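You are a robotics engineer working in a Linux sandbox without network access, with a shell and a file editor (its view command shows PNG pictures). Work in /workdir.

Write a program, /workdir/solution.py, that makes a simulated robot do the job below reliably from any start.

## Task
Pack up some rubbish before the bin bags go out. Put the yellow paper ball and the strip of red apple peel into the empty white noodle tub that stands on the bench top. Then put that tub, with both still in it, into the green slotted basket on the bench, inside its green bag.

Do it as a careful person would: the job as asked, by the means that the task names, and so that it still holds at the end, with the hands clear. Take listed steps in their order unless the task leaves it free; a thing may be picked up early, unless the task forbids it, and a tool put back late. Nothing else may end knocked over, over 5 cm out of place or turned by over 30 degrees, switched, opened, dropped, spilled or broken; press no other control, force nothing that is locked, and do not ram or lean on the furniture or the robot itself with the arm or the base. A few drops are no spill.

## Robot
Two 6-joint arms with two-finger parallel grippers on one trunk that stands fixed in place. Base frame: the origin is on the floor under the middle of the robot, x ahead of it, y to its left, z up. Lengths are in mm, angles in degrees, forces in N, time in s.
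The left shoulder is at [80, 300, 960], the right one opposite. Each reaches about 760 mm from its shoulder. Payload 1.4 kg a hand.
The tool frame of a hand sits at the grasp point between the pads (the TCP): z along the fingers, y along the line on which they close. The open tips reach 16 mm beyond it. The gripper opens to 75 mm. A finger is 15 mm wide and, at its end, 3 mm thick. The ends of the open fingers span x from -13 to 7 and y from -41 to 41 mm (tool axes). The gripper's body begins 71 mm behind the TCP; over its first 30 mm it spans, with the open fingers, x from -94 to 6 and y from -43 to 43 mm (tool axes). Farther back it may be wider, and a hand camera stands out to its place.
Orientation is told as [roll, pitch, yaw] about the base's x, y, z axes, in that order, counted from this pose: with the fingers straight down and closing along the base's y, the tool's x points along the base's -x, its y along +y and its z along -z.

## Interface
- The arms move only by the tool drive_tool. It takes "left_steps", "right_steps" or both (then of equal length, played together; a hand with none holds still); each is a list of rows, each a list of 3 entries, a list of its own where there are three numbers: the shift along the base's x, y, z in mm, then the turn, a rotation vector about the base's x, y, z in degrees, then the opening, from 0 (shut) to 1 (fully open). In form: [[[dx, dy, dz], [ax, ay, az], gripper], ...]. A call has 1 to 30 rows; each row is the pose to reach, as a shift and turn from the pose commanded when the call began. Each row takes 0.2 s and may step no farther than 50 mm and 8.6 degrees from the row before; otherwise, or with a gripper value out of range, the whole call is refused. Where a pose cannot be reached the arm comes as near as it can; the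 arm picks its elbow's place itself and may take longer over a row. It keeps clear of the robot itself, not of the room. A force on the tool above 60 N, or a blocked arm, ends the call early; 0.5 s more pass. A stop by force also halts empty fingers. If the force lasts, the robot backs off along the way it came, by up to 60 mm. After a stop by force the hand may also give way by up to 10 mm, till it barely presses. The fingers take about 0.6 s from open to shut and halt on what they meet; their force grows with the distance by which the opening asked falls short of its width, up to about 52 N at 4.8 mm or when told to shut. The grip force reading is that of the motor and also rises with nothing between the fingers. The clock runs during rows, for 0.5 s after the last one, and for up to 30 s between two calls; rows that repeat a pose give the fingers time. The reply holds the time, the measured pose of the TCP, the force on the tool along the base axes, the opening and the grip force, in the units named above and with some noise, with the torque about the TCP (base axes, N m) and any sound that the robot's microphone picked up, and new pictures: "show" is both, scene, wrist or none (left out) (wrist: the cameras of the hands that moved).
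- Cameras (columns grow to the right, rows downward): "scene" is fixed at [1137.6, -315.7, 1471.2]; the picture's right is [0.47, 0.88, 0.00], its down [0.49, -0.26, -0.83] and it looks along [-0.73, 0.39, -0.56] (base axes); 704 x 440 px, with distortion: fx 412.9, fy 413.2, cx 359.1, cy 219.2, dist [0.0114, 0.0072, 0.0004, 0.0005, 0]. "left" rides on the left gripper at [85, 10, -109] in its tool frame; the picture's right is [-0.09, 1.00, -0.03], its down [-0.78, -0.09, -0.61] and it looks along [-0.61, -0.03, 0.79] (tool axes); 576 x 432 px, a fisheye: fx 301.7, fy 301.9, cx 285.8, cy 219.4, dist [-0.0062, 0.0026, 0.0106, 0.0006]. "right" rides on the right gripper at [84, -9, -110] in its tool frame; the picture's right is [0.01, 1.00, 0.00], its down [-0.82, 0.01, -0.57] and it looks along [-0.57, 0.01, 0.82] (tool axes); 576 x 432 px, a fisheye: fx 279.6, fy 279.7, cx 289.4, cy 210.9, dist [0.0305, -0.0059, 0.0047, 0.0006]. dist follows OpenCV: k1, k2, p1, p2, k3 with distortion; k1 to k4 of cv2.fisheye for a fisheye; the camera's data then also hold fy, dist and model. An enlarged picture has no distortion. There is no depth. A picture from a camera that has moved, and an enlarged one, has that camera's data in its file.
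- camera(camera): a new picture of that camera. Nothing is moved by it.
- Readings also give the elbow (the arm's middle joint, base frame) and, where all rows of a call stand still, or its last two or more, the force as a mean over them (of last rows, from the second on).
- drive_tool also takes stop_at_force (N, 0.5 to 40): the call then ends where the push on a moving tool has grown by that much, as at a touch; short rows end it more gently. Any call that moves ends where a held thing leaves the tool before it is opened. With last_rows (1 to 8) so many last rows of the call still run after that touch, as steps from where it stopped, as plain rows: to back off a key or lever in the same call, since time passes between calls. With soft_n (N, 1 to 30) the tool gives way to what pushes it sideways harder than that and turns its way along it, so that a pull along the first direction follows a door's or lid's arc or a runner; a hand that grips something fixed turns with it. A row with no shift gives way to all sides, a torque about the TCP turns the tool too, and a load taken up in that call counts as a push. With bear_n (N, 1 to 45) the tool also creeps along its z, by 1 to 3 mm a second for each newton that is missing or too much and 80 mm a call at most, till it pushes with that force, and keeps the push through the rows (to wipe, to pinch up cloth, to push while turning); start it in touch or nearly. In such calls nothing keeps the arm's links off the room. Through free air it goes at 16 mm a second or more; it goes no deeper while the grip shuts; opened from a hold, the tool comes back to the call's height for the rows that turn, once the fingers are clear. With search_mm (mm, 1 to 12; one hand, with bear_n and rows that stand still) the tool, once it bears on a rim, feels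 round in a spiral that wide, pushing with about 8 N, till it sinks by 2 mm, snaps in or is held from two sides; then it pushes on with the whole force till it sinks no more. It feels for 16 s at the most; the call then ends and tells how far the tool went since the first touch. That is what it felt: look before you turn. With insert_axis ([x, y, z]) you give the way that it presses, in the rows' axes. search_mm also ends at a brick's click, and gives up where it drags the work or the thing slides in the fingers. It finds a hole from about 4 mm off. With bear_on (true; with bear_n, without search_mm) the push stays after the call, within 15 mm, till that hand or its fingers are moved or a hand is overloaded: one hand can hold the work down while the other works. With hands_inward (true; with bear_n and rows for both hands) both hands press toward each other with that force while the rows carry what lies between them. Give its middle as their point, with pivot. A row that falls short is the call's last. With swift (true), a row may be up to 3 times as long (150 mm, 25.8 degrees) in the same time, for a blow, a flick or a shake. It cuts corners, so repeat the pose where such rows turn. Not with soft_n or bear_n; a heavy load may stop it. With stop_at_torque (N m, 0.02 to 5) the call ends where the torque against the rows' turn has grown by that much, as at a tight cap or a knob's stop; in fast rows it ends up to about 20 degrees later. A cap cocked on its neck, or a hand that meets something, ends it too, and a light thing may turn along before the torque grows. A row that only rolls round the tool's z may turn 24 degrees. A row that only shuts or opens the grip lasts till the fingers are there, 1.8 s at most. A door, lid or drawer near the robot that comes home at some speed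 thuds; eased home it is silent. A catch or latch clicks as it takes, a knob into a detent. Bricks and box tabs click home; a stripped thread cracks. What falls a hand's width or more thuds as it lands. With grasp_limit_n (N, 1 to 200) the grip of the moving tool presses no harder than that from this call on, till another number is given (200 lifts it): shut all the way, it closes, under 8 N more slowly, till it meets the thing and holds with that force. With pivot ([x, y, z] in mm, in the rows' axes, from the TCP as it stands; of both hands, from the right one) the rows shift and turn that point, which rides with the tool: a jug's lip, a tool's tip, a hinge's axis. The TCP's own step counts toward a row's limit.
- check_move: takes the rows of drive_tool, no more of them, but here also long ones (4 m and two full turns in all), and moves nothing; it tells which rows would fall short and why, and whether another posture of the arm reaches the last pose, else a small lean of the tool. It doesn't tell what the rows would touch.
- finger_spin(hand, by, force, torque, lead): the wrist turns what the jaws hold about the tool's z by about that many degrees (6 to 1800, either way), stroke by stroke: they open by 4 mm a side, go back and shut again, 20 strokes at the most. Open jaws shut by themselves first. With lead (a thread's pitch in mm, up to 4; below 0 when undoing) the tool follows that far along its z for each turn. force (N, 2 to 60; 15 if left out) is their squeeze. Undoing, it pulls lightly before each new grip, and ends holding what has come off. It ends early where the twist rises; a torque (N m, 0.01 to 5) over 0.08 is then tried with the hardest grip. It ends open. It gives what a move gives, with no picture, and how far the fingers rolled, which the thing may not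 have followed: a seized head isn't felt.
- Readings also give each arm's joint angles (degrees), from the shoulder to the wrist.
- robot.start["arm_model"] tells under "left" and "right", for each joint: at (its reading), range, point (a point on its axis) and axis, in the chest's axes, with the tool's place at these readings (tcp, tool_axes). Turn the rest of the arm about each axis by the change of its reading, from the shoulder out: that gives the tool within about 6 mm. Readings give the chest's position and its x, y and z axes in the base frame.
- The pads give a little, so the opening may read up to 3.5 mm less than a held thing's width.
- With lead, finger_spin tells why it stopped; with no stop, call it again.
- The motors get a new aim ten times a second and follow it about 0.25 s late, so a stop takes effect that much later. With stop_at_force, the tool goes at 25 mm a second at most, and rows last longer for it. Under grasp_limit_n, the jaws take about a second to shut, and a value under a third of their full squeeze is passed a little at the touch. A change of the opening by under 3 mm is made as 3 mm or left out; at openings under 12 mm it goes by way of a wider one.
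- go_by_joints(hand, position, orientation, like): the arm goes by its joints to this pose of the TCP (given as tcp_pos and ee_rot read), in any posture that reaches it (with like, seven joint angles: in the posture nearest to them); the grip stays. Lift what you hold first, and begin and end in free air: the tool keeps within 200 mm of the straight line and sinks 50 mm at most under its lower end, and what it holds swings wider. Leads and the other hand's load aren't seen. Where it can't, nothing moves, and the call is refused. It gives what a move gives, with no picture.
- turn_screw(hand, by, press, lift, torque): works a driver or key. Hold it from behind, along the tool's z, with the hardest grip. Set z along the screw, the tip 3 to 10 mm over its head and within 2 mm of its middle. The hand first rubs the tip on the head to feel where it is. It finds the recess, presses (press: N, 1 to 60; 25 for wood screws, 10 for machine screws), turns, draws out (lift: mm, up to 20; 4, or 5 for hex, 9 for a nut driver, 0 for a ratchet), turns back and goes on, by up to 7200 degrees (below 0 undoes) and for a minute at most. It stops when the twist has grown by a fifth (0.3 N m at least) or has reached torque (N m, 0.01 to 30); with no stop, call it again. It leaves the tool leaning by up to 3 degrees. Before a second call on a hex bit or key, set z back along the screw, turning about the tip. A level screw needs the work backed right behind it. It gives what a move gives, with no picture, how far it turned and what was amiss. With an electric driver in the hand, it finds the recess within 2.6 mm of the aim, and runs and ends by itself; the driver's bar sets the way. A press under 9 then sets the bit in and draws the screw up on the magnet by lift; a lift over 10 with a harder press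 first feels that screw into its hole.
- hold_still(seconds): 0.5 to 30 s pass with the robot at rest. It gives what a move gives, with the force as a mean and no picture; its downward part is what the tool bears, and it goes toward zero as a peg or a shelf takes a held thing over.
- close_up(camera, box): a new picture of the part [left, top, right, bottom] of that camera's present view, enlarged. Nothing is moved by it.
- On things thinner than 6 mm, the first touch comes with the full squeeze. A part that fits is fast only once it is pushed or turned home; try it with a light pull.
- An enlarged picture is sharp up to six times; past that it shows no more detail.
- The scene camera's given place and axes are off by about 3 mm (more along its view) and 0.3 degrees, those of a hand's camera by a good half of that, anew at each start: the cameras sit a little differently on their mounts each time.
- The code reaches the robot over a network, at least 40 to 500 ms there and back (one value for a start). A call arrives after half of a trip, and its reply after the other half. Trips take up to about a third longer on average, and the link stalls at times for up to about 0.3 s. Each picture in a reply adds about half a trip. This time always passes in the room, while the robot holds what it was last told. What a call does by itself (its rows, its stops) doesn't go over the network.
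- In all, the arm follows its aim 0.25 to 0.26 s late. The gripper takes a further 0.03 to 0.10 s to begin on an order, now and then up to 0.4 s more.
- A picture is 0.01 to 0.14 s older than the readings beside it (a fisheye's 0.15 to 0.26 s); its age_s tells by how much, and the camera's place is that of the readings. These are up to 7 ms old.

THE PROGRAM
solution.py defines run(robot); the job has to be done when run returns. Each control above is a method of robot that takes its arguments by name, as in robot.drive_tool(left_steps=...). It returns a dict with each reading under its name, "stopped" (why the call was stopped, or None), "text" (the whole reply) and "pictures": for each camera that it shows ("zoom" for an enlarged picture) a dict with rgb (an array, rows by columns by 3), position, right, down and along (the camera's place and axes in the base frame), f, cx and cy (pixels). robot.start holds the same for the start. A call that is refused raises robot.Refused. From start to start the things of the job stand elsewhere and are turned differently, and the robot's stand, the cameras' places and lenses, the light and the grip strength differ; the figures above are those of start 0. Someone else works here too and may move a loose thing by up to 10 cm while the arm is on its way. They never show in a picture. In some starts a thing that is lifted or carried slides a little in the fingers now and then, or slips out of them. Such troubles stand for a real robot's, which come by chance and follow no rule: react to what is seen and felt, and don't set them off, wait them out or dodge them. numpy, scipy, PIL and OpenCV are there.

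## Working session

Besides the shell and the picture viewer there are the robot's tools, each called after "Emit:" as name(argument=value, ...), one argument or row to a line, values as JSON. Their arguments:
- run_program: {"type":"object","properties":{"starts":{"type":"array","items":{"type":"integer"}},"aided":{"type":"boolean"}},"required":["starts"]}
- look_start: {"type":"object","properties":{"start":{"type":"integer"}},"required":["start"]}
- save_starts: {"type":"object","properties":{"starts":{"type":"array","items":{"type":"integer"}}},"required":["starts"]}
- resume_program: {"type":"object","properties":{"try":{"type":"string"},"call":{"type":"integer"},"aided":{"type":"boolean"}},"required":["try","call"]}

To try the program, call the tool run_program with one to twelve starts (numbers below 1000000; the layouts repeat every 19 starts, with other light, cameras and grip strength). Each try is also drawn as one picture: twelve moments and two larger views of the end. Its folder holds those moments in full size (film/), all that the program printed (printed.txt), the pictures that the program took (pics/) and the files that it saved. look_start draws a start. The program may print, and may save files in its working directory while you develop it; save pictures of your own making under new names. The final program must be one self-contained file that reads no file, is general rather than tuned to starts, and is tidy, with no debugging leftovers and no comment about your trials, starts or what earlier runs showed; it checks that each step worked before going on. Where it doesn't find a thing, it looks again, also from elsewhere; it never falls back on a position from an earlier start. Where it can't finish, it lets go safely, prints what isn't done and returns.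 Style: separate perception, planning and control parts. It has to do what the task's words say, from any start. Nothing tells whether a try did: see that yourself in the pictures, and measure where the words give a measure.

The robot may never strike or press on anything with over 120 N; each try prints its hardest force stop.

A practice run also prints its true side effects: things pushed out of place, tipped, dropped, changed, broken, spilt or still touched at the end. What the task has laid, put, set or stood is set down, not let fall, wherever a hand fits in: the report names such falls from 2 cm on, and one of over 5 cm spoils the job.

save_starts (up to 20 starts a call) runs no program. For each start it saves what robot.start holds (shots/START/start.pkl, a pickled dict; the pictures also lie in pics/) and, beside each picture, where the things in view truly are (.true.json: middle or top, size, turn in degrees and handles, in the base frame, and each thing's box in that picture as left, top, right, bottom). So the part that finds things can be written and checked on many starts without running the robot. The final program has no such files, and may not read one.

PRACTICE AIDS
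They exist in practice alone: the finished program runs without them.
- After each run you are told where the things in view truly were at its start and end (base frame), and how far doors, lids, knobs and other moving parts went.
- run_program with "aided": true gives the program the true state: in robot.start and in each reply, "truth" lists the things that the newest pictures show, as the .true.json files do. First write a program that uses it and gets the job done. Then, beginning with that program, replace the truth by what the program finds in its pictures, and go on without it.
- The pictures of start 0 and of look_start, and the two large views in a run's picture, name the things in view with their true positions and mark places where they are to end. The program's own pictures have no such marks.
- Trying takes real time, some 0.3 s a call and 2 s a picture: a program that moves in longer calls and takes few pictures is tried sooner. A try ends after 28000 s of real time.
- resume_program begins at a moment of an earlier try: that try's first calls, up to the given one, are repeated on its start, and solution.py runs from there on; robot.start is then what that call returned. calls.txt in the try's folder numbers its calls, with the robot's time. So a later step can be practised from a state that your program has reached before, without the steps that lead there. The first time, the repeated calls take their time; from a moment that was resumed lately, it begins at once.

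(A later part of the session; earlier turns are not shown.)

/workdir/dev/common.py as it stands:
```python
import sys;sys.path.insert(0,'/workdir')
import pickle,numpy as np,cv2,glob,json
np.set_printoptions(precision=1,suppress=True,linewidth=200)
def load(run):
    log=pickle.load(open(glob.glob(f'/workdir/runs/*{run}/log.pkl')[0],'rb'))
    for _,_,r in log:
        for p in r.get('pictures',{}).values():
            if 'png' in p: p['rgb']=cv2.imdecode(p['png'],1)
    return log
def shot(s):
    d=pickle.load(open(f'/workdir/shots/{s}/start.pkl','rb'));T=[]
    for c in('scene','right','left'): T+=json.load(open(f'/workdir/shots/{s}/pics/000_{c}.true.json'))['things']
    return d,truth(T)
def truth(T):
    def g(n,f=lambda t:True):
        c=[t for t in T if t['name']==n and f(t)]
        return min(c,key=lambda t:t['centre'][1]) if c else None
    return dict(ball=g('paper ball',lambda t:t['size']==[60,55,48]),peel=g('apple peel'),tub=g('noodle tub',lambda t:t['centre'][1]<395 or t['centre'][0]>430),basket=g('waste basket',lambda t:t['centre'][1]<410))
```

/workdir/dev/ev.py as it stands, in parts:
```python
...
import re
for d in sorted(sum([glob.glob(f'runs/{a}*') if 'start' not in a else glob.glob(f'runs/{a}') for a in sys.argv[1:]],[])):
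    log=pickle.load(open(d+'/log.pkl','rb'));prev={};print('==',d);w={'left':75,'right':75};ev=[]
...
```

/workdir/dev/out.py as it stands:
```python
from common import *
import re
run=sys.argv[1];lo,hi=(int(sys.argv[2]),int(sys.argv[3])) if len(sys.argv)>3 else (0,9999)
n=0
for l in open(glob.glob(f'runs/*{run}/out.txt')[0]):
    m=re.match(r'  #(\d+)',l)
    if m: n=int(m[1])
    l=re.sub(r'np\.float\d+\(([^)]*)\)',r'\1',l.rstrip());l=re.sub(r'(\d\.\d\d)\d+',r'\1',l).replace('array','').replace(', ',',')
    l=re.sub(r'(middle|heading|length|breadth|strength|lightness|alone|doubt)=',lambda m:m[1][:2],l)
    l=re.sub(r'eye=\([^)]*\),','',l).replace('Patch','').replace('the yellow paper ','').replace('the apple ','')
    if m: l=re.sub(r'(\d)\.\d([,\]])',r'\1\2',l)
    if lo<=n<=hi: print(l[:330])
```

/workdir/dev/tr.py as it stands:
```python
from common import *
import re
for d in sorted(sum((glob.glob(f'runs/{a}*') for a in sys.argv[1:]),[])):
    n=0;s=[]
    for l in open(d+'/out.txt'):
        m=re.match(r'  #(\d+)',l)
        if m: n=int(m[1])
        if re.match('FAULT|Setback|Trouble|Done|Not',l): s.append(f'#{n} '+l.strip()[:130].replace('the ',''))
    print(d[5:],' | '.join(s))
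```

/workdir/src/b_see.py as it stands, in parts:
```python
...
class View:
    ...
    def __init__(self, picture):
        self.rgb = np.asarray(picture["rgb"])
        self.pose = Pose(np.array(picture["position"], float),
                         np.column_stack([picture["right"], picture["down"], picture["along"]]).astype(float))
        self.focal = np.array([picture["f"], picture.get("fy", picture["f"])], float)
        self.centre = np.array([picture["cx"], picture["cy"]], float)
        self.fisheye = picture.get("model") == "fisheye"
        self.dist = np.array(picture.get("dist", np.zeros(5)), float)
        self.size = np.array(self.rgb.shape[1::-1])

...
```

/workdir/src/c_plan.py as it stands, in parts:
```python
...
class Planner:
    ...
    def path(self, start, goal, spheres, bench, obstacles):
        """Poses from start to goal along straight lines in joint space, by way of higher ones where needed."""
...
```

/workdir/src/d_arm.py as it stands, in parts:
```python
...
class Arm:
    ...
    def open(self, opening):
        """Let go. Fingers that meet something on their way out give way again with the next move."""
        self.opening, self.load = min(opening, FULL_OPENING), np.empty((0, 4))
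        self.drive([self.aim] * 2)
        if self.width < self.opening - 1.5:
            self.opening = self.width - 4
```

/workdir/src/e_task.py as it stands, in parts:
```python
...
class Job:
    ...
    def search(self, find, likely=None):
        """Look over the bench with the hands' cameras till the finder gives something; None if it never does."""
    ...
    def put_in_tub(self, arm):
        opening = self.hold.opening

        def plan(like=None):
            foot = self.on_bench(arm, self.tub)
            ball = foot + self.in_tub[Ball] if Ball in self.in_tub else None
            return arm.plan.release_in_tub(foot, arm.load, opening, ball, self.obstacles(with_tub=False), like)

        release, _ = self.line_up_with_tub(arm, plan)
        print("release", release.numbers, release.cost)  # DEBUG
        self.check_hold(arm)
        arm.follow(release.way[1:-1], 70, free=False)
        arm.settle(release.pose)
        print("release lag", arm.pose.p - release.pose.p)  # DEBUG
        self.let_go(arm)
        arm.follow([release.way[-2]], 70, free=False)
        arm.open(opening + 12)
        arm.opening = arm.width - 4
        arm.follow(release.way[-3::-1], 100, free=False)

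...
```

Emit:
run_program(
  starts=[654159,268853,778820,376951,834820,724985,989230,883388,776839,684704,968127,556787],
)

```text
start 654159: the program ran to its end; ended at 173 s after 78 calls; force stops 0; side effects: none; picture: runs/023_start654159/film.png
truly, at the start (base frame, mm): paper ball middle [651.0, -103.0, 789.0], turned 21.0 degrees; noodle tub middle [473.0, 57.0, 808.0], turned 68.0 degrees; apple peel middle [456.0, -62.0, 771.0], turned -52.0 degrees; waste basket middle [563.0, 265.0, 871.0], turned 44.0 degrees; black bin's bag middle [377.0, 496.0, 911.0]; black waste bin middle [374.0, 501.0, 885.0], turned 44.0 degrees; black bin's bag drawstring middle [378.0, 499.0, 934.0]; noodle tub middle [376.0, 493.0, 814.0], turned 84.0 degrees; green basket's bag middle [562.0, 266.0, 904.0]; green basket's bag drawstring middle [564.0, 274.0, 907.0]; waste basket middle [658.0, 525.0, 871.0], turned 44.0 degrees
truly, at the end (base frame, mm): paper ball middle [547.0, 256.0, 820.0], turned 24.0 degrees; noodle tub middle [564.0, 266.0, 834.0], turned 93.0 degrees; apple peel middle [534.0, 281.0, 796.0], turned 56.0 degrees; waste basket middle [564.0, 265.0, 871.0], turned 44.0 degrees; black bin's bag drawstring middle [378.0, 499.0, 934.0]; black bin's bag middle [377.0, 496.0, 911.0]; black waste bin middle [374.0, 501.0, 885.0], turned 44.0 degrees; green basket's bag drawstring middle [562.0, 266.0, 919.0]; green basket's bag middle [560.0, 266.0, 890.0]; noodle tub middle [376.0, 493.0, 814.0], turned 84.0 degrees
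truly, parts that move: spray bottle trigger turns from 0 (shut) to 20 (open) degrees: -0 at the start, -0 to -0 on the way, -0 at the end

start 268853: the program ran to its end; ended at 152 s after 78 calls; force stops 0; side effects: none; picture: runs/023_start268853/film.png
truly, at the start (base frame, mm): paper ball middle [523.0, -118.0, 787.0], turned -93.0 degrees; noodle tub middle [428.0, 19.0, 806.0], turned -148.0 degrees; apple peel middle [553.0, -202.0, 768.0], turned -54.0 degrees; waste basket middle [532.0, 303.0, 868.0], turned 40.0 degrees; green basket's bag middle [530.0, 304.0, 902.0]; green basket's bag drawstring middle [533.0, 312.0, 904.0]; black bin's bag middle [365.0, 549.0, 908.0]; black waste bin middle [363.0, 553.0, 883.0], turned 40.0 degrees; black bin's bag drawstring middle [366.0, 551.0, 932.0]; outer folded bag strip middle [673.0, 135.0, 775.0], its own corners [[553.0, 113.0, 763.0], [630.0, 21.0, 763.0], [712.0, 89.0, 764.0], [636.0, 181.0, 764.0]], 37% lying open; waste basket middle [647.0, 555.0, 868.0], turned 40.0 degrees; bin bag roll middle [689.0, 147.0, 782.0], turned -50.0 degrees; inner folded bag strip middle [689.0, 147.0, 779.0], its own corners [[636.0, 182.0, 763.0], [713.0, 89.0, 764.0], [730.0, 103.0, 764.0], [653.0, 195.0, 764.0]], 15% lying open; paper ball middle [735.0, -36.0, 783.0], turned -28.0 degrees
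truly, at the end (base frame, mm): paper ball middle [547.0, 293.0, 807.0], turned -102.0 degrees; noodle tub middle [532.0, 296.0, 823.0], turned -119.0 degrees; apple peel middle [515.0, 330.0, 792.0], turned 31.0 degrees; waste basket middle [531.0, 300.0, 868.0], turned 40.0 degrees; black bin's bag drawstring middle [366.0, 551.0, 932.0]; green basket's bag drawstring middle [529.0, 308.0, 907.0]; green basket's bag middle [529.0, 302.0, 890.0]; black bin's bag middle [365.0, 549.0, 908.0]; black waste bin middle [363.0, 553.0, 883.0], turned 40.0 degrees
truly, parts that move: spray bottle trigger turns from 0 (shut) to 20 (open) degrees: -0 at the start, -0 to -0 on the way, -0 at the end

start 778820: the program ran to its end; ended at 172 s after 95 calls; force stops 0; side effects: none; picture: runs/023_start778820/film.png
truly, at the start (base frame, mm): paper ball middle [515.0, -164.0, 778.0], turned -72.0 degrees; noodle tub middle [487.0, 6.0, 797.0], turned 137.0 degrees; apple peel middle [500.0, -230.0, 760.0], turned 98.0 degrees; waste basket middle [526.0, 230.0, 860.0], turned 48.0 degrees; black bin's bag middle [327.0, 450.0, 899.0]; black waste bin middle [324.0, 455.0, 874.0], turned 48.0 degrees; black bin's bag drawstring middle [327.0, 454.0, 922.0]; noodle tub middle [325.0, 448.0, 802.0], turned 88.0 degrees; green basket's bag middle [524.0, 230.0, 893.0]; green basket's bag drawstring middle [525.0, 239.0, 896.0]; waste basket middle [606.0, 495.0, 860.0], turned 48.0 degrees; outer folded bag strip middle [689.0, 82.0, 766.0], its own corners [[573.0, 44.0, 755.0], [661.0, -37.0, 755.0], [734.0, 42.0, 755.0], [645.0, 123.0, 755.0]], 37% lying open; bin bag roll middle [702.0, 97.0, 773.0], turned -42.0 degrees; inner folded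 bag strip middle [702.0, 96.0, 771.0], its own corners [[645.0, 124.0, 755.0], [734.0, 43.0, 755.0], [749.0, 58.0, 756.0], [660.0, 139.0, 756.0]], 15% lying open
truly, at the end (base frame, mm): paper ball middle [541.0, 222.0, 807.0], turned -98.0 degrees; noodle tub middle [528.0, 227.0, 822.0], turned 159.0 degrees; apple peel middle [500.0, 238.0, 786.0], turned 55.0 degrees; waste basket middle [527.0, 229.0, 860.0], turned 46.0 degrees; black bin's bag drawstring middle [327.0, 454.0, 922.0]; black bin's bag middle [327.0, 450.0, 899.0]; black waste bin middle [324.0, 455.0, 874.0], turned 48.0 degrees; green basket's bag drawstring middle [522.0, 233.0, 907.0]; green basket's bag middle [523.0, 230.0, 879.0]; noodle tub middle [325.0, 448.0, 802.0], turned 88.0 degrees
truly, parts that move: spray bottle trigger turns from 0 (shut) to 20 (open) degrees: -0 at the start, -0 to -0 on the way, -0 at the end

start 376951: the program ran to its end; ended at 136 s after 78 calls; force stops 0; side effects: none; picture: runs/023_start376951/film.png
truly, at the start (base frame, mm): paper ball middle [515.0, -164.0, 778.0], turned -72.0 degrees; noodle tub middle [487.0, 6.0, 797.0], turned 137.0 degrees; apple peel middle [500.0, -230.0, 760.0], turned 98.0 degrees; waste basket middle [526.0, 230.0, 860.0], turned 48.0 degrees; black bin's bag middle [326.0, 450.0, 899.0]; black waste bin middle [324.0, 455.0, 874.0], turned 48.0 degrees; black bin's bag drawstring middle [327.0, 453.0, 923.0]; green basket's bag middle [524.0, 230.0, 893.0]; green basket's bag drawstring middle [525.0, 239.0, 896.0]; waste basket middle [606.0, 495.0, 860.0], turned 48.0 degrees; outer folded bag strip middle [689.0, 82.0, 766.0], its own corners [[573.0, 44.0, 755.0],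 [661.0, -37.0, 755.0], [734.0, 42.0, 755.0], [645.0, 123.0, 755.0]], 37% lying open; bin bag roll middle [702.0, 97.0, 773.0], turned -42.0 degrees; inner folded bag strip middle [702.0, 96.0, 771.0], its own corners [[645.0, 124.0, 755.0], [734.0, 43.0, 755.0], [749.0, 58.0, 756.0], [660.0, 139.0, 756.0]], 15% lying open
truly, at the end (base frame, mm): paper ball middle [535.0, 233.0, 809.0], turned -78.0 degrees; noodle tub middle [522.0, 226.0, 831.0], turned 164.0 degrees; apple peel middle [499.0, 237.0, 798.0], turned 82.0 degrees; waste basket middle [525.0, 230.0, 860.0], turned 48.0 degrees; black bin's bag drawstring middle [327.0, 453.0, 923.0]; black bin's bag middle [326.0, 450.0, 899.0]; black waste bin middle [324.0, 455.0, 874.0], turned 48.0 degrees; green basket's bag drawstring middle [513.0, 234.0, 919.0]; green basket's bag middle [521.0, 231.0, 879.0]
truly, parts that move: spray bottle trigger turns from 0 (shut) to 20 (open) degrees: -0 at the start, -0 to -0 on the way, -0 at the end

start 834820: the program ran to its end; ended at 139 s after 79 calls; force stops 0; side effects: none; picture: runs/023_start834820/film.png
truly, at the start (base frame, mm): paper ball middle [635.0, -83.0, 783.0], turned -6.0 degrees; noodle tub middle [444.0, 82.0, 802.0], turned 122.0 degrees; apple peel middle [557.0, -191.0, 764.0], turned 60.0 degrees; waste basket middle [519.0, 284.0, 864.0], turned 45.0 degrees; green basket's bag middle [517.0, 284.0, 898.0]; green basket's bag drawstring middle [519.0, 293.0, 900.0]; black bin's bag middle [328.0, 512.0, 904.0]; black waste bin middle [325.0, 516.0, 879.0], turned 45.0 degrees; black bin's bag drawstring middle [329.0, 514.0, 928.0]; waste basket middle [609.0, 546.0, 864.0], turned 45.0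 degrees; outer folded bag strip middle [676.0, 130.0, 771.0], its own corners [[559.0, 97.0, 759.0], [644.0, 12.0, 759.0], [719.0, 89.0, 760.0], [634.0, 173.0, 760.0]], 37% lying open; bin bag roll middle [690.0, 144.0, 778.0], turned -45.0 degrees; inner folded bag strip middle [690.0, 144.0, 775.0], its own corners [[635.0, 173.0, 760.0], [720.0, 89.0, 760.0], [735.0, 104.0, 760.0], [650.0, 188.0, 760.0]], 15% lying open
truly, at the end (base frame, mm): paper ball middle [508.0, 294.0, 808.0], turned 106.0 degrees; noodle tub middle [514.0, 281.0, 828.0], turned 145.0 degrees; apple peel middle [508.0, 259.0, 800.0], turned 0.0 degrees; waste basket middle [516.0, 285.0, 864.0], turned 46.0 degrees; black bin's bag drawstring middle [329.0, 514.0, 928.0]; green basket's bag drawstring middle [510.0, 289.0, 914.0]; black bin's bag middle [328.0, 512.0, 904.0]; green basket's bag middle [513.0, 286.0, 883.0]; black waste bin middle [325.0, 516.0, 879.0], turned 45.0 degrees
truly, parts that move: spray bottle trigger turns from 0 (shut) to 20 (open) degrees: -0 at the start, -0 to -0 on the way, -0 at the end

start 724985: the program ran to its end; ended at 136 s after 77 calls; force stops 0; side effects: none; picture: runs/023_start724985/film.png
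truly, at the start (base frame, mm): paper ball middle [569.0, -157.0, 775.0], turned -133.0 degrees; noodle tub middle [462.0, -33.0, 794.0], turned -42.0 degrees; apple peel middle [600.0, -316.0, 756.0], turned -34.0 degrees; waste basket middle [581.0, 207.0, 856.0], turned 45.0 degrees; black bin's bag middle [392.0, 436.0, 896.0]; black waste bin middle [389.0, 441.0, 871.0], turned 45.0 degrees; black bin's bag drawstring middle [393.0, 439.0, 920.0]; green basket's bag middle [579.0, 208.0, 890.0]; green basket's bag drawstring middle [581.0, 216.0, 892.0]; waste basket middle [673.0, 468.0, 856.0], turned 45.0 degrees
truly, at the end (base frame, mm): paper ball middle [576.0, 184.0, 823.0], turned -86.0 degrees; noodle tub middle [594.0, 181.0, 842.0], turned -14.0 degrees; apple peel middle [606.0, 188.0, 802.0], turned 92.0 degrees; waste basket middle [587.0, 187.0, 856.0], turned 48.0 degrees; black bin's bag drawstring middle [393.0, 439.0, 920.0]; black bin's bag middle [392.0, 436.0, 896.0]; black waste bin middle [389.0, 441.0, 871.0], turned 45.0 degrees; green basket's bag drawstring middle [585.0, 185.0, 907.0]; green basket's bag middle [583.0, 188.0, 877.0]
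truly, parts that move: spray bottle trigger turns from 0 (shut) to 20 (open) degrees: -0 at the start, -0 to -0 on the way, -0 at the end

start 989230: the program ran to its end; ended at 175 s after 98 calls; force stops 0; side effects: none; picture: runs/023_start989230/film.png
truly, at the start (base frame, mm): paper ball middle [700.0, -309.0, 783.0], turned 127.0 degrees; noodle tub middle [619.0, -183.0, 802.0], turned 116.0 degrees; apple peel middle [523.0, -237.0, 764.0], turned -68.0 degrees; waste basket middle [595.0, 167.0, 864.0], turned 42.0 degrees; black bin's bag middle [417.0, 405.0, 904.0]; black waste bin middle [415.0, 409.0, 879.0], turned 42.0 degrees; black bin's bag drawstring middle [418.0, 408.0, 928.0]; noodle tub middle [416.0, 402.0, 807.0], turned 82.0 degrees; green basket's bag middle [593.0, 167.0, 898.0]; green basket's bag drawstring middle [596.0, 176.0, 900.0]; waste basket middle [700.0, 423.0, 864.0], turned 42.0 degrees; outer folded bag strip middle [744.0, 4.0, 771.0], its own corners [[625.0, -23.0, 759.0], [705.0, -111.0, 759.0], [785.0, -40.0, 760.0], [704.0, 49.0, 760.0]], 37% lying open; bin bag roll middle [758.0, 18.0, 778.0], turned -48.0 degrees; inner folded bag strip middle [758.0, 18.0, 775.0], its own corners [[704.0, 50.0, 760.0], [785.0, -39.0, 760.0], [801.0, -25.0, 760.0], [720.0, 64.0, 760.0]], 15% lying open
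truly, at the end (base frame, mm): paper ball middle [586.0, 190.0, 809.0], turned 156.0 degrees; noodle tub middle [595.0, 177.0, 828.0], turned 131.0 degrees; apple peel middle [602.0, 159.0, 797.0], turned -136.0 degrees; waste basket middle [595.0, 175.0, 864.0], turned 44.0 degrees; black bin's bag drawstring middle [418.0, 408.0, 927.0]; black bin's bag middle [417.0, 405.0, 904.0]; black waste bin middle [415.0, 409.0, 879.0], turned 42.0 degrees; noodle tub middle [415.0, 403.0, 806.0], turned 82.0 degrees; green basket's bag drawstring middle [595.0, 183.0, 909.0]; green basket's bag middle [592.0, 176.0, 883.0]
truly, parts that move: spray bottle trigger turns from 0 (shut) to 20 (open) degrees: -0 at the start, -0 to -0 on the way, -0 at the end

start 883388: the program ran to its end; ended at 145 s after 76 calls; force stops 0; side effects: none; picture: runs/023_start883388/film.png
truly, at the start (base frame, mm): paper ball middle [569.0, -157.0, 775.0], turned -133.0 degrees; noodle tub middle [462.0, -33.0, 794.0], turned -42.0 degrees; apple peel middle [600.0, -316.0, 756.0], turned -34.0 degrees; waste basket middle [581.0, 207.0, 856.0], turned 45.0 degrees; black bin's bag middle [392.0, 436.0, 896.0]; black waste bin middle [389.0, 441.0, 871.0], turned 45.0 degrees; black bin's bag drawstring middle [393.0, 439.0, 920.0]; green basket's bag middle [579.0, 208.0, 890.0]; green basket's bag drawstring middle [581.0, 216.0, 892.0]; waste basket middle [673.0, 468.0, 856.0], turned 45.0 degrees
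truly, at the end (base frame, mm): paper ball middle [561.0, 211.0, 802.0], turned -38.0 degrees; noodle tub middle [582.0, 214.0, 817.0], turned -9.0 degrees; apple peel middle [584.0, 228.0, 777.0], turned 120.0 degrees; waste basket middle [580.0, 211.0, 856.0], turned 45.0 degrees; black bin's bag drawstring middle [393.0, 439.0, 920.0]; black bin's bag middle [392.0, 436.0, 896.0]; black waste bin middle [389.0, 441.0, 871.0], turned 45.0 degrees; green basket's bag drawstring middle [582.0, 219.0, 900.0]; green basket's bag middle [579.0, 212.0, 875.0]
truly, parts that move: spray bottle trigger turns from 0 (shut) to 20 (open) degrees: -0 at the start, -0 to -0 on the way, -0 at the end

start 776839: the program ran to its end; ended at 166 s after 78 calls; force stops 0; side effects: none; picture: runs/023_start776839/film.png
truly, at the start (base frame, mm): paper ball middle [574.0, -15.0, 789.0], turned 139.0 degrees; noodle tub middle [403.0, 118.0, 807.0], turned -176.0 degrees; apple peel middle [469.0, 5.0, 770.0], turned -69.0 degrees; waste basket middle [510.0, 340.0, 870.0], turned 42.0 degrees; green basket's bag middle [509.0, 341.0, 903.0]; green basket's bag drawstring middle [511.0, 350.0, 904.0]; black bin's bag middle [334.0, 580.0, 910.0]; black waste bin middle [332.0, 584.0, 885.0], turned 42.0 degrees; black bin's bag drawstring middle [335.0, 583.0, 934.0]; outer folded bag strip middle [658.0, 177.0, 777.0], its own corners [[539.0, 151.0, 765.0], [619.0, 62.0, 765.0], [698.0, 133.0, 765.0], [618.0, 222.0, 765.0]], 37% lying open; bin bag roll middle [673.0, 190.0, 784.0], turned -48.0 degrees; inner folded bag strip middle [672.0, 190.0, 781.0], its own corners [[619.0, 223.0, 765.0], [699.0, 134.0, 765.0], [715.0, 148.0, 766.0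], [635.0, 237.0, 766.0]], 15% lying open; waste basket middle [617.0, 596.0, 870.0], turned 42.0 degrees
truly, at the end (base frame, mm): paper ball middle [502.0, 358.0, 812.0], turned -117.0 degrees; noodle tub middle [507.0, 342.0, 831.0], turned -135.0 degrees; apple peel middle [530.0, 354.0, 791.0], turned 109.0 degrees; waste basket middle [508.0, 344.0, 870.0], turned 42.0 degrees; green basket's bag drawstring middle [504.0, 350.0, 915.0]; green basket's bag middle [505.0, 344.0, 889.0]; black bin's bag drawstring middle [335.0, 583.0, 934.0]; black bin's bag middle [334.0, 580.0, 910.0]; black waste bin middle [332.0, 584.0, 885.0], turned 42.0 degrees
truly, parts that move: spray bottle trigger turns from 0 (shut) to 20 (open) degrees: -0 at the start, -0 to -0 on the way, -0 at the end

start 684704: the program ran to its end; ended at 157 s after 77 calls; force stops 0; side effects: none; picture: runs/023_start684704/film.png
truly, at the start (base frame, mm): paper ball middle [624.0, -26.0, 790.0], turned -125.0 degrees; noodle tub middle [447.0, 133.0, 809.0], turned -178.0 degrees; apple peel middle [462.0, -55.0, 772.0], turned -40.0 degrees; waste basket middle [550.0, 353.0, 872.0], turned 42.0 degrees; green basket's bag middle [548.0, 354.0, 905.0]; green basket's bag drawstring middle [550.0, 362.0, 908.0]; black bin's bag middle [372.0, 591.0, 912.0]; black waste bin middle [370.0, 596.0, 886.0], turned 42.0 degrees; black bin's bag drawstring middle [373.0, 594.0, 935.0]; outer folded bag strip middle [698.0, 191.0, 778.0], its own corners [[580.0, 164.0, 767.0], [660.0, 75.0, 767.0], [739.0, 147.0, 767.0], [659.0, 236.0, 767.0]], 37% lying open; bin bag roll middle [713.0, 204.0, 785.0], turned -48.0 degrees; inner folded bag strip middle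 [713.0, 204.0, 783.0], its own corners [[659.0, 236.0, 767.0], [740.0, 147.0, 767.0], [756.0, 162.0, 767.0], [675.0, 251.0, 767.0]], 15% lying open
truly, at the end (base frame, mm): paper ball middle [524.0, 361.0, 813.0], turned -37.0 degrees; noodle tub middle [544.0, 357.0, 828.0], turned -126.0 degrees; apple peel middle [537.0, 331.0, 797.0], turned 17.0 degrees; waste basket middle [547.0, 358.0, 872.0], turned 42.0 degrees; green basket's bag drawstring middle [547.0, 368.0, 912.0]; black bin's bag drawstring middle [373.0, 594.0, 935.0]; green basket's bag middle [546.0, 359.0, 891.0]; black bin's bag middle [372.0, 591.0, 912.0]; black waste bin middle [370.0, 596.0, 886.0], turned 42.0 degrees
truly, parts that move: spray bottle trigger turns from 0 (shut) to 20 (open) degrees: -0 at the start, -0 to -0 on the way, -0 at the end

start 968127: the program ran to its end; ended at 157 s after 79 calls; force stops 0; side effects: none; picture: runs/023_start968127/film.png
truly, at the start (base frame, mm): paper ball middle [624.0, -26.0, 790.0], turned -125.0 degrees; noodle tub middle [447.0, 133.0, 809.0], turned -178.0 degrees; apple peel middle [462.0, -55.0, 772.0], turned -40.0 degrees; waste basket middle [550.0, 353.0, 872.0], turned 42.0 degrees; green basket's bag middle [548.0, 354.0, 905.0]; green basket's bag drawstring middle [550.0, 362.0, 908.0]; black bin's bag middle [372.0, 591.0, 912.0]; black waste bin middle [370.0, 596.0, 886.0], turned 42.0 degrees; black bin's bag drawstring middle [373.0, 594.0, 935.0]; outer folded bag strip middle [698.0, 191.0, 778.0], its own corners [[580.0, 164.0, 767.0], [660.0, 75.0, 767.0], [739.0, 147.0, 767.0], [659.0, 236.0, 767.0]], 37% lying open; bin bag roll middle [713.0, 204.0, 785.0], turned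 -48.0 degrees; inner folded bag strip middle [713.0, 204.0, 783.0], its own corners [[659.0, 236.0, 767.0], [740.0, 147.0, 767.0], [756.0, 162.0, 767.0], [675.0, 251.0, 767.0]], 15% lying open
truly, at the end (base frame, mm): paper ball middle [530.0, 367.0, 810.0], turned -75.0 degrees; noodle tub middle [549.0, 359.0, 827.0], turned -149.0 degrees; apple peel middle [563.0, 363.0, 793.0], turned 71.0 degrees; waste basket middle [548.0, 357.0, 872.0], turned 43.0 degrees; green basket's bag drawstring middle [553.0, 365.0, 913.0]; black bin's bag drawstring middle [373.0, 594.0, 935.0]; green basket's bag middle [548.0, 357.0, 891.0]; black bin's bag middle [372.0, 591.0, 912.0]; black waste bin middle [370.0, 596.0, 886.0], turned 42.0 degrees
truly, parts that move: spray bottle trigger turns from 0 (shut) to 20 (open) degrees: -0 at the start, -0 to -0 on the way, -0 at the end

start 556787: the program ran to its end; ended at 156 s after 80 calls; force stops 0; side effects: none; picture: runs/023_start556787/film.png
truly, at the start (base frame, mm): paper ball middle [670.0, -35.0, 786.0], turned -107.0 degrees; noodle tub middle [497.0, 118.0, 805.0], turned -40.0 degrees; apple peel middle [415.0, 48.0, 768.0], turned -147.0 degrees; waste basket middle [540.0, 350.0, 868.0], turned 42.0 degrees; green basket's bag middle [539.0, 351.0, 901.0]; green basket's bag drawstring middle [541.0, 359.0, 904.0]; black bin's bag middle [365.0, 590.0, 908.0]; black waste bin middle [362.0, 594.0, 882.0], turned 42.0 degrees; black bin's bag drawstring middle [366.0, 593.0, 931.0]; outer folded bag strip middle [688.0, 187.0, 774.0], its own corners [[569.0, 161.0, 763.0], [648.0, 71.0, 763.0], [728.0, 143.0, 763.0], [648.0, 232.0, 763.0]], 37% lying open; bin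 bag roll middle [703.0, 200.0, 781.0], turned -48.0 degrees; inner folded bag strip middle [702.0, 200.0, 779.0], its own corners [[649.0, 233.0, 763.0], [729.0, 143.0, 763.0], [745.0, 157.0, 763.0], [665.0, 247.0, 763.0]], 15% lying open
truly, at the end (base frame, mm): paper ball middle [521.0, 352.0, 822.0], turned -143.0 degrees; noodle tub middle [537.0, 345.0, 841.0], turned -19.0 degrees; apple peel middle [543.0, 327.0, 812.0], turned -115.0 degrees; waste basket middle [540.0, 350.0, 868.0], turned 42.0 degrees; green basket's bag drawstring middle [535.0, 350.0, 918.0]; green basket's bag middle [537.0, 351.0, 886.0]; black bin's bag drawstring middle [366.0, 593.0, 931.0]; black bin's bag middle [365.0, 590.0, 908.0]; black waste bin middle [362.0, 594.0, 882.0], turned 42.0 degrees; noodle tub middle [364.0, 587.0, 811.0], turned 82.0 degrees
truly, parts that move: spray bottle trigger turns from 0 (shut) to 20 (open) degrees: -0 at the start, -0 to -0 on the way, -0 at the end
```

```bash
cd /workdir; python dev/tr.py 023
```

```text
023_start268853 #77 Done.
023_start376951 #77 Done.
023_start556787 #79 Done.
023_start654159 #77 Done.
023_start684704 #76 Done.
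023_start724985 #76 Done.
023_start776839 #77 Done.
023_start778820 #15 Setback: yellow paper ball isn't in fingers. | #94 Done.
023_start834820 #78 Done.
023_start883388 #75 Done.
023_start968127 #78 Done.
023_start989230 #97 Done.
```

```bash
cd /workdir; python dev/out.py 023_start778820 8 22 | cut -c1-260; echo; grep -E "^(survey|basket|end|held|sight|   foot|in basket)" runs/023_start724985/out.txt | cut -c1-200 | grep -v "^sight the"; python dev/out.py 023_start724985 62 74 | cut -c1-220
```

```text
  #9 t12.0 r n8 d[115,132,2] p[511,-166,890] r[0,-15,16] F[-10,-4,-2] w74.9 g0.1
sight ball [(mi([ 504. ,-167.1, 785.8]),he-178.13,le48.87,br45.59,hue=80.80,st0.43,li-0.05,al1.0,unevenness=0.10,do0.02)]
in tool [ 33.    1.6 103.3]
grasp [ 506.7 -166.2  782.1] [ 0. 15.  0.] 0.0
  #11 t14.5 r n7 d[-19,-4,-63] p[495,-169,829] r[0,-14,16] F[-5,-3,0] w74.9 g0.1
sight ball [(mi([ 501.3,-167.3, 782.1]),he-170.53,le48.25,br44.45,hue=83.70,st0.41,li0.00,al0.95,unevenness=0.11,do0.00)]
in tool [ 2.1  0.3 51.9]
grasp [ 506.  -165.9  778.4] [ 0. 15.  0.] 0.0
  #13 t16.8 r n6 d[5,2,-47] p[500,-167,782] r[0,-14,16] F[-1,-1,1] w74.9 g0.1
sight ball [(mi([ 502.7,-166.5, 778.4]),he-166.21,le47.83,br44.48,hue=85.23,st0.40,li-0.05,al0.75,unevenness=0.20,do0.00)]
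in tool [-4.5 -0.2  8. ]
  #15 t22.8 r n2 d[0,0,0] p[499,-168,778] r[-0,-14,16] F[-1,-0,1] w0.0 g0.0
Setback: ball isn't in the fingers.
  #16 t25.1 r n8 d[0,0,0] p[499,-168,778] r[-0,-14,16] F[-2,-0,0] w0.0 g0.3
  #17 t26.3 r n2 d[0,0,0] p[498,-168,777] r[-0,-14,16] F[-2,-0,0] w6.0 g0.0
  #18 t28.8 r n9 d[0,0,143] p[496,-168,909] r[-0,-13,16] F[0,0,-2] w6.0 g0.1
  #19 t32.1 r n13 d[-223,-133,197] p[278,-298,1115] r[0,-35,-0] F[0,1,0] w6.0 g0.0
survey [491.9   6.8 761.8] [529.5 229.5 761.8]
locate (mi([ 553.8,-161. , 785.8]),he-175.56,le51.49,br49.35,hue=73.72,st0.50,li-0.12,al1.0,unevenness=0.07,do0.57)
grasp [ 553.8 -161.   785.8] [ 0. 15.  0.] 0.0

survey [460.3 -33.5 748.4] [575.8 205.8 748.4]
sight right [461.2 -33.2 748.7] [ 0.7  0.6 57.3] 0.84
   foot [463.1 -31.6 749.6] skew [ 0.6 -0.7  0. ]
sight right [467.7 -29.6 749.2] [-1.8 -0.8 57.3] 0.7
sight right [468.1 -30.3 753.9] [ 0.8 -0.7 57.3] 0.98
sight right [465.6 -33.8 751.4] [-0.3  0.5 57.3] 0.91
   foot [464.6 -32.3 751.4] skew [ 1.1 -0.4 -0. ]
sight right [467.  -33.2 749.3] [-0.1 -0.7 57.3] 0.69
sight right [462.1 -24.4 752.8] [-0.6 -1.  57.3] 0.95
survey [454.1 -29.6 749.8] [576.8 203.2 749.8]
sight left [452.5 -12.5 753.2] [ 2.2 -4.2 57.1] 0.97
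   foot [459.4 -25.7 755. ] skew [-4.2 -2.2  0. ]
sight left [462.5 -28.3 753.9] [-0.8  2.1 57.3] 0.97
held [ 6.5 -5.4  1.1] [-6.6  1.5 -0.3] 0.94
held [ 1.4 -1.6 -0.7] [-0.   1.1 -0.2] 0.89
basket [576.8 203.2 749.8] [581.2 201.2 751.1] [ 18.3 -27.5  21.9]
end [  0.8   2.7  78.9   0.8 -11.3 -25.6] 55.320681170042135
end lag [1.5 0.8 1.3]
in basket [ 11.5 -16.6  29.8] [13.1 -1.7 55.7] 0.8857142857142857
  #62 t99.7 l n3 d[1,-2,-7] p[415,-68,832] r[8,-13,-49] F[5,-5,1] w45.4 g0.0
  #63 t101.0 l n4 d[4,-3,13] p[417,-68,833] r[8,-14,-48] F[3,-4,-1] w45.4 g0.0
grasp lag [ 0.5 -1.2 -3.1] 2.50e-08
  #64 t104.9 l n2 d[0,0,0] p[417,-68,833] r[8,-14,-48] F[4,-3,0] w3.2 g23.1
  #65 t106.7 l n6 d[-2,3,38] p[416,-65,875] r[7,-13,-48] F[-5,5,-2] w3.2 g22.8
held [ 6.5 -5.4  1.1] [-6.6  1.5 -0.3] 0.94
  #67 t113.7 l n28 d[109,229,219] p[525,162,1102] r[8,-36,-27] F[2,-1,2] w3.2 g22.8
held [ 1.4 -1.6 -0.7] [-0.   1.1 -0.2] 0.89
basket [576.8 203.2 749.8] [581.2 201.2 751.1] [ 18.3 -27.5  21.9]
end [  0.8   2.7  78.9   0.8 -11.3 -25.6] 55.32
  #71 t121.1 l n26 d[47,-26,-200] p[576,139,907] r[-8,-22,-13] F[-2,0,-0] w3.2 g22.9
end lag [1.5 0.8 1.3]
  #72 t122.2 l n2 d[0,0,0] p[575,138,906] r[-7,-22,-13] F[-3,2,0] w14.2 g0.1
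  #73 t125.8 l n15 d[-33,-3,213] p[541,135,1103] r[9,-41,-30] F[4,-0,1] w14.2 g0.1
  #74 t130.1 l n18 d[35,22,-67] p[575,158,1050] r[27,16,-104] F[4,-2,3] w75.0 g0.1
bag 0.49 0.66
in basket [ 11.5 -16.6  29.8] [13.1 -1.7 55.7] 0.88
areas 2415.51 138.92 0.0
```

```bash
cd /workdir; cat > dev/misr.py <<'X'
from common import *
import re,os
for d in sorted(sum((glob.glob(f'runs/{a}*') for a in sys.argv[1:]),[])):
    o=open(d+'/out.txt').read()
    m=re.findall(r'\nbasket \[(.*?)\] \[(.*?)\] \[(.*?)\]',o)
    if not m: continue
    b,s,mi=[np.array(x.split(),float) for x in m[-1]]
    log=pickle.load(open(d+'/log.pkl','rb'))
    eye=np.array(log[0][2]['pictures']['scene']['position']);ray=b+[0,0,285]-eye;ray/=np.linalg.norm(ray)
    mi/=0.75;al=mi@ray;t=''
    if 'truth' in log[0][2]:
        T0=truth(log[0][2]['truth']);T1=[truth(r['truth']) for _,_,r in log if 'truth' in r and truth(r['truth'])['basket']][-1]
        t=f"basket err {(b+s)[:2]/2-T0['basket']['centre'][:2]} nudged {np.subtract(T1['basket']['centre'],T0['basket']['centre'])[:2]}"
    print(d[5:],'along %.0f'%al,'across',mi-al*ray,t)
X
python dev/misr.py 018 019 020 022 023
```

```text
018_start84 along 4 across [ 5.5 -0.8 -5.5] basket err [-1.  3.] nudged [-3.  9.]
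018_start85 along -4 across [ 4.4 -0.2 -5. ] basket err [-1.9 -5.3] nudged [-1. -4.]
018_start86 along 6 across [-2.1  1.   1.8] basket err [ 1.  -0.3] nudged [0. 0.]
018_start87 along -1 across [3.1 2.9 5.6] basket err [-3.4 -7.5] nudged [0. 0.]
018_start88 along -2 across [2.9 4.2 1.8] basket err [  2.1 -10. ] nudged [0. 0.]
018_start89 along -9 across [ 2.5 -2.2 -5.6] basket err [ 0.5 -3.2] nudged [ 0. -1.]
018_start90 along -2 across [ 1.8 -3.  -3.8] basket err [-0.6  8.6] nudged [0. 0.]
018_start91 along 3 across [4.5 1.9 0.8] basket err [-0.2 -9.9] nudged [-1.  1.]
018_start92 along 1 across [ 2.5  0.3 -3.1] basket err [4.  1.1] nudged [ 1. -1.]
018_start93 along -0 across [ 6.2 -0.7 -9.3] basket err [0.6 3.9] nudged [-1.  0.]
018_start94 along -12 across [-0.2 -2.2 -2.7] basket err [-3.8  8.9] nudged [0. 0.]
018_start95 along 4 across [ 8.8  4.7 -5.8] basket err [-10.4  -1.2] nudged [-3.  5.]
019_start100 along 0 across [4.4 2.1 1. ] 
019_start101 along -13 across [-0.8  5.9 11.4] 
019_start102 along -1 across [ 0.1  3.9 -2. ] 
019_start103 along 9 across [-0.7 -2.  -3.7] 
019_start96 along 0 across [ 9.4 -1.7 -8. ] 
019_start97 along 0 across [0. 0. 0.] 
019_start98 along -6 across [8.3 5.2 4.9] 
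019_start99 along 6 across [-1.  -0.6 -1.1] 
020_start20 along 5 across [  2.4  -7.2 -11.2] basket err [2.4 6.1] nudged [0. 0.]
020_start23 along 2 across [3.4 4.4 4.7] basket err [-5.  -2.1] nudged [0. 0.]
020_start26 along 0 across [0. 0. 0.] basket err [-1.  -8.5] nudged [0. 0.]
020_start29 along 8 across [-3.  -1.1 -0.3] basket err [ 3.1 -0.6] nudged [-2.  3.]
020_start32 along 5 across [  4.9 -10.2  -8.9] basket err [ 1.  -0.1] nudged [0. 0.]
020_start35 along 2 across [ 4.4  4.9 -1. ] basket err [ 6.2 -3.9] nudged [3. 0.]
022_start21 along 8 across [ 6.3 -0.7 -1.7] basket err [2.1 2. ] nudged [-1.  2.]
022_start24 along -4 across [-1.   1.5  2.7] basket err [ 3.4 -1.6] nudged [0. 1.]
022_start27 along 13 across [-9.5 -0.5 -6.2] basket err [1.5 8.4] nudged [-3.  7.]
022_start30 along -7 across [13.6  6.6  6.7] basket err [ -5.4 -11.9] nudged [ 1. -2.]
022_start33 along 2 across [ 6.1  3.9 -2.3] basket err [-10.2  19.3] nudged [-1. 18.]
022_start36 along 2 across [ 3.9 -2.8 -6.8] basket err [-3.8  9.1] nudged [-1.  6.]
023_start268853 along -4 across [9.2 9.1 7.4] 
023_start376951 along -3 across [5.5 3.1 1.4] 
023_start556787 along -1 across [0.8 2.5 3.2] 
023_start654159 along 1 across [ 9.1 -4.1 -7.8] 
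023_start684704 along 10 across [ 13.4   0.3 -12.5] 
023_start724985 along -52 across [4.9 5.8 6.7] 
023_start776839 along -0 across [-0.4 -1.6 -2.4] 
023_start778820 along -5 across [ 1.1 -2.6 -2.2] 
023_start834820 along 12 across [14.   0.3 -0.4] 
023_start883388 along 3 across [ 10.1  -1.2 -11.4] 
023_start968127 along 9 across [-3.6 -3.7 -5.9] 
023_start989230 along 9 across [-1.6  1.7  2. ] 
```

```bash
cd /workdir; ls runs/023_start778820/pics | head -30; cat dev/pics.py; python dev/out.py 023_start778820 22 38 | cut -c1-200; python - <<'X'
import cv2,glob,numpy as np
f=sorted(glob.glob('/workdir/runs/023_start778820/pics/*right*.png'))
print(f[:8])
ims=[cv2.imread(x)[60:380,110:470] for x in f[1:7]]
cv2.imwrite('/workdir/view/a.png',np.vstack([np.hstack(ims[:3]),np.hstack(ims[3:])]))
X
```

```text
000_left.json
000_left.png
000_right.json
000_right.png
000_scene.json
000_scene.png
005_scene.json
005_scene.png
006_zoom.json
006_zoom.png
007_zoom.json
007_zoom.png
008_scene.json
008_scene.png
009_zoom.json
009_zoom.png
011_right.json
011_right.png
014_right.json
014_right.png
016_right.json
016_right.png
024_scene.json
024_scene.png
025_zoom.json
025_zoom.png
026_zoom.json
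026_zoom.png
027_scene.json
027_scene.png
# pics.py run call-index... -> view/a.png ; no indices: list picture calls
from common import *
ims=[];log=None
for a in sys.argv[1:]:
    if 'start' in a: log=load(a);run=a;continue
    a=next(i for i in range(int(a),len(log)) if log[i][2].get("pictures"));n,k,r=log[a]
    im=list(r['pictures'].values())[0]['rgb'][...,::-1];s=min(576/im.shape[1],432/im.shape[0]);im=cv2.resize(im,None,fx=s,fy=s)
    im=np.pad((255*(im/255.)**0.75).astype(np.uint8),((0,432-im.shape[0]),(0,576-im.shape[1]),(0,0)));cv2.putText(im,f'{run} #{a}',(4,14),0,0.5,(0,255,255),1);ims.append(im)
if not ims: print([(i,k.get('camera') if n=='camera' else 'z') for i,(n,k,r) in enumerate(log) if n in('camera','close_up')]);sys.exit()
c=min(3,len(ims)) if len(ims)!=4 else 2
while len(ims)%c: ims.append(0*ims[0])
im=np.vstack([np.hstack(ims[i:i+c]) for i in range(0,len(ims),c)])
if len(ims)>4: im=cv2.resize(im,None,fx=.8,fy=.8,interpolation=cv2.INTER_AREA)
cv2.imwrite('view/a.png',im)
  #25 t39.0 r n15 d[264,138,-229] p[537,-164,891] r[0,-15,16] F[-11,-3,-3] w74.9 g0.1
sight ball [(mi([ 532.1,-165. , 785.8]),he-152.50,le47.60,br45.41,hue=80.95,st0.43,li-0.07,al1.0,unevenness=0.11,do0.02)]
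in tool [ 31.   1. 106.]
grasp [ 535.8 -163.8  780.8] [ 0. 15.  0.] 0.0
  #27 t41.4 r n7 d[-15,-3,-64] p[526,-167,830] r[0,-15,15] F[-0,-1,0] w74.9 g0.1
sight ball [(mi([ 531.3,-164.6, 780.8]),he-161.78,le47.82,br45.12,hue=83.15,st0.42,li-0.00,al1.0,unevenness=0.11,do0.00)]
in tool [ 4.8  0.9 53.9]
grasp [ 535.5 -163.4  777.4] [ 0. 15.  0.] 0.0
  #29 t43.7 r n6 d[4,2,-48] p[531,-164,781] r[0,-14,16] F[-2,-2,2] w74.9 g0.1
sight ball [(mi([ 532.9,-163.7, 777.4]),he-161.36,le47.57,br46.32,hue=84.52,st0.41,li-0.00,al0.79,unevenness=0.23,do0.00)]
in tool [-2.8  0.1  6.5]
  #31 t46.8 r n2 d[0,0,0] p[532,-164,780] r[0,-15,16] F[1,-0,2] w45.6 g6.1
  #32 t48.8 r n7 d[-5,-1,91] p[521,-166,856] r[-0,-14,16] F[0,-0,-2] w40.3 g6.6
  #33 t52.4 r n11 d[-105,202,77] p[418,37,935] r[-9,-32,3] F[1,1,-0] w37.4 g8.1
sight right [487.    4.8 754.4] [-0.   0.8 57.3] 0.97
   foot [486.9   7.5 753.9] skew [0.8 0.  0. ]
  #35 t55.1 r n7 d[69,-33,-45] p[487,4,904] r[-7,-29,2] F[-1,0,1] w37.2 g7.7
sight right [486.4   5.5 753.9] [ 0.7 -0.2 57.3] 0.77
   shift [ 0.6 -2.3 -0. ]
release [ 14.2  -9.4  43.5 -36.8  32.8  -7.8] 11.37
  #37 t58.2 r n9 d[5,-7,-90] p[492,1,816] r[-7,-29,2] F[-3,-1,1] w37.4 g7.7
  #38 t59.8 r n4 d[1,-0,-17] p[494,-2,797] r[-10,-32,4] F[-7,-7,0] w37.4 g8.2
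['/workdir/runs/023_start778820/pics/000_right.png', '/workdir/runs/023_start778820/pics/011_right.png', '/workdir/runs/023_start778820/pics/014_right.png', '/workdir/runs/023_start778820/pics/016_right.png', '/workdir/runs/023_start778820/pics/030_right.png', '/workdir/runs/023_start778820/pics/033_right.png', '/workdir/runs/023_start778820/pics/035_right.png', '/workdir/runs/023_start778820/pics/041_right.png']
```

View /workdir/view/a.png

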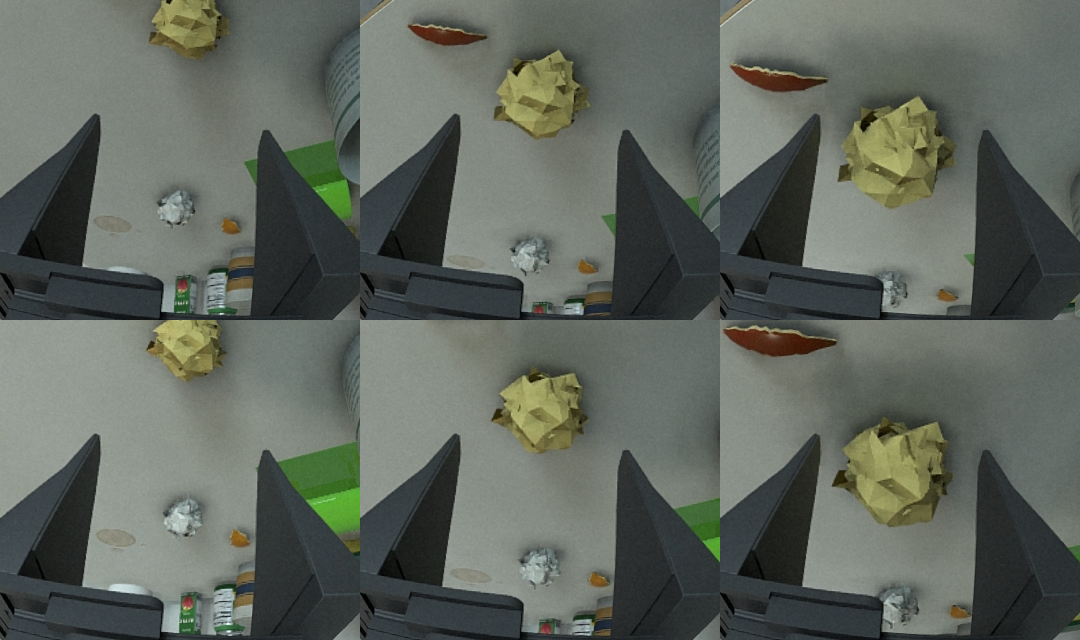

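```bash
cd /workdir; cat > dev/ballgrip.py <<'X'
from common import *
import re,os
R=[]
for d in sorted(sum((glob.glob(f'runs/{a}*') for a in sys.argv[1:]),[])):
    if not os.path.exists(d+'/out.txt'): continue
    L=open(d+'/out.txt').read().split('\n');kind=None
    for i,l in enumerate(L):
        if l.startswith('sight the'): kind='ball' if 'ball' in l[:30] else 'peel'
        if l.startswith('in tool') and kind=='ball' and ' n2 d[0.0, 0.0, 0.0]' in L[i+1].replace('-0.0','0.0'):
            p=np.array(l[9:-1].split(),float);w=[]
            for m in L[i+1:]:
                if m.startswith(('release lag','Setback','TROUBLE','FAULT')):break
                k=re.search(r' w([\d.-]+) g',m)
                if k:w.append(float(k[1]))
            R.append((p[0],p[1],p[2],w[0],w[-1],int(d.split('start')[1])%19))
R=np.array(sorted(R))
print(len(R))
for r in R: print(r,'<<<' if r[3]-r[4]>2 or r[3]<40 else '')
X
python dev/ballgrip.py 016 017 018 019 020 022 023 | paste - - | cut -c1-120
```

```text
49	[-7.8 -0.1  3.4 45.4 40.1  2. ] <<<
[-5.2  0.3  4.8 47.6 44.4  3. ] <<<	[-5.2  1.3  6.4 50.4 45.4 10. ] <<<
[-5.   1.2  6.5 46.4 39.8  2. ] <<<	[-4.8 -0.7  5.5 50.2 44.  10. ] <<<
[-4.7 -0.1  6.8 52.9 45.4 10. ] <<<	[-4.6  0.6  6.2 46.4 38.9  3. ] <<<
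[-4.5 -2.1  7.9 46.6 43.4 17. ] <<<	[-4.5 -0.2  8.   0.   0.  10. ] <<<
[-4.4 -1.1  6.3 54.2 47.8 18. ] <<<	[-4.2 -3.5  8.1 47.3 40.7  8. ] <<<
[-4.2 -1.7  6.3 54.  46.8 14. ] <<<	[-4.2 -1.4 11.8 48.4 44.3  4. ] <<<
[-4.1  0.1  7.7 46.4 40.2  2. ] <<<	[-4.  -3.4  7.9 45.6 42.6  8. ] <<<
[-3.5 -1.   6.4 49.6 46.8 13. ] <<<	[-3.5 -0.8  7.8 48.  41.5  4. ] <<<
[-3.5  0.7  4.9 47.1 42.   6. ] <<<	[-3.2 -1.7  7.4 48.  42.7  0. ] <<<
[-3.2  0.5  7.1 44.9 38.   1. ] <<<	[-3.1 -3.8  6.8 45.8 42.5  8. ] <<<
[-3.1 -0.2 10.5 53.8 47.6  5. ] <<<	[-2.8  0.1  6.5 45.6 37.4 10. ] <<<
[-2.6 -1.8  7.4 51.2 46.4 13. ] <<<	[-2.6 -1.   7.7 51.1 45.1 14. ] <<<
[-2.4 -2.   9.6 48.3 43.5 17. ] <<<	[-2.3 -1.1  9.  51.8 46.4 14. ] <<<
[-2.2 -2.1  8.1 48.8 43.4 17. ] <<<	[-2.2  0.1  6.3 47.8 41.4  7. ] <<<
[-2.2  1.6  7.8 44.9 37.9  1. ] <<<	[-2.   1.6 12.1 45.4 41.4  1. ] <<<
[-1.7  0.3  6.1 45.9 39.8  2. ] <<<	[-1.4 -3.9  9.4 47.2 40.8  8. ] <<<
[-1.4 -0.8  5.2 47.9 39.5 11. ] <<<	[-1.3  0.8  4.  48.2 46.8 16. ] 
[-1.2 -0.3  7.8 49.9 41.2 16. ] <<<	[-1.2  2.2  6.5 44.7 39.6  1. ] <<<
[-1.1  0.6  5.5 47.6 41.4  7. ] <<<	[-0.6 -0.9  5.4 44.4 41.2 11. ] <<<
[-0.6 -0.5  7.3 54.4 47.6  5. ] <<<	[ 0.   1.2  6.8 44.  41.4  7. ] <<<
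[ 0.2 -1.1  9.6 46.  42.1 11. ] <<<	[ 0.9 -0.9 10.6 54.8 46.4  5. ] <<<
[ 1.9 -0.7  6.6 42.9 39.4  9. ] <<<	[ 2.2 -2.8  4.8 42.3 40.1 12. ] <<<
[ 3.2  0.2  7.7 45.7 40.1 15. ] <<<	[ 3.2  2.  10.3  0.7  0.7 16. ] <<<
[ 9.4 -1.   8.8 14.2  0.5  1. ] <<<	[13.  -0.9  5.7  0.   0.   4. ] <<<
```

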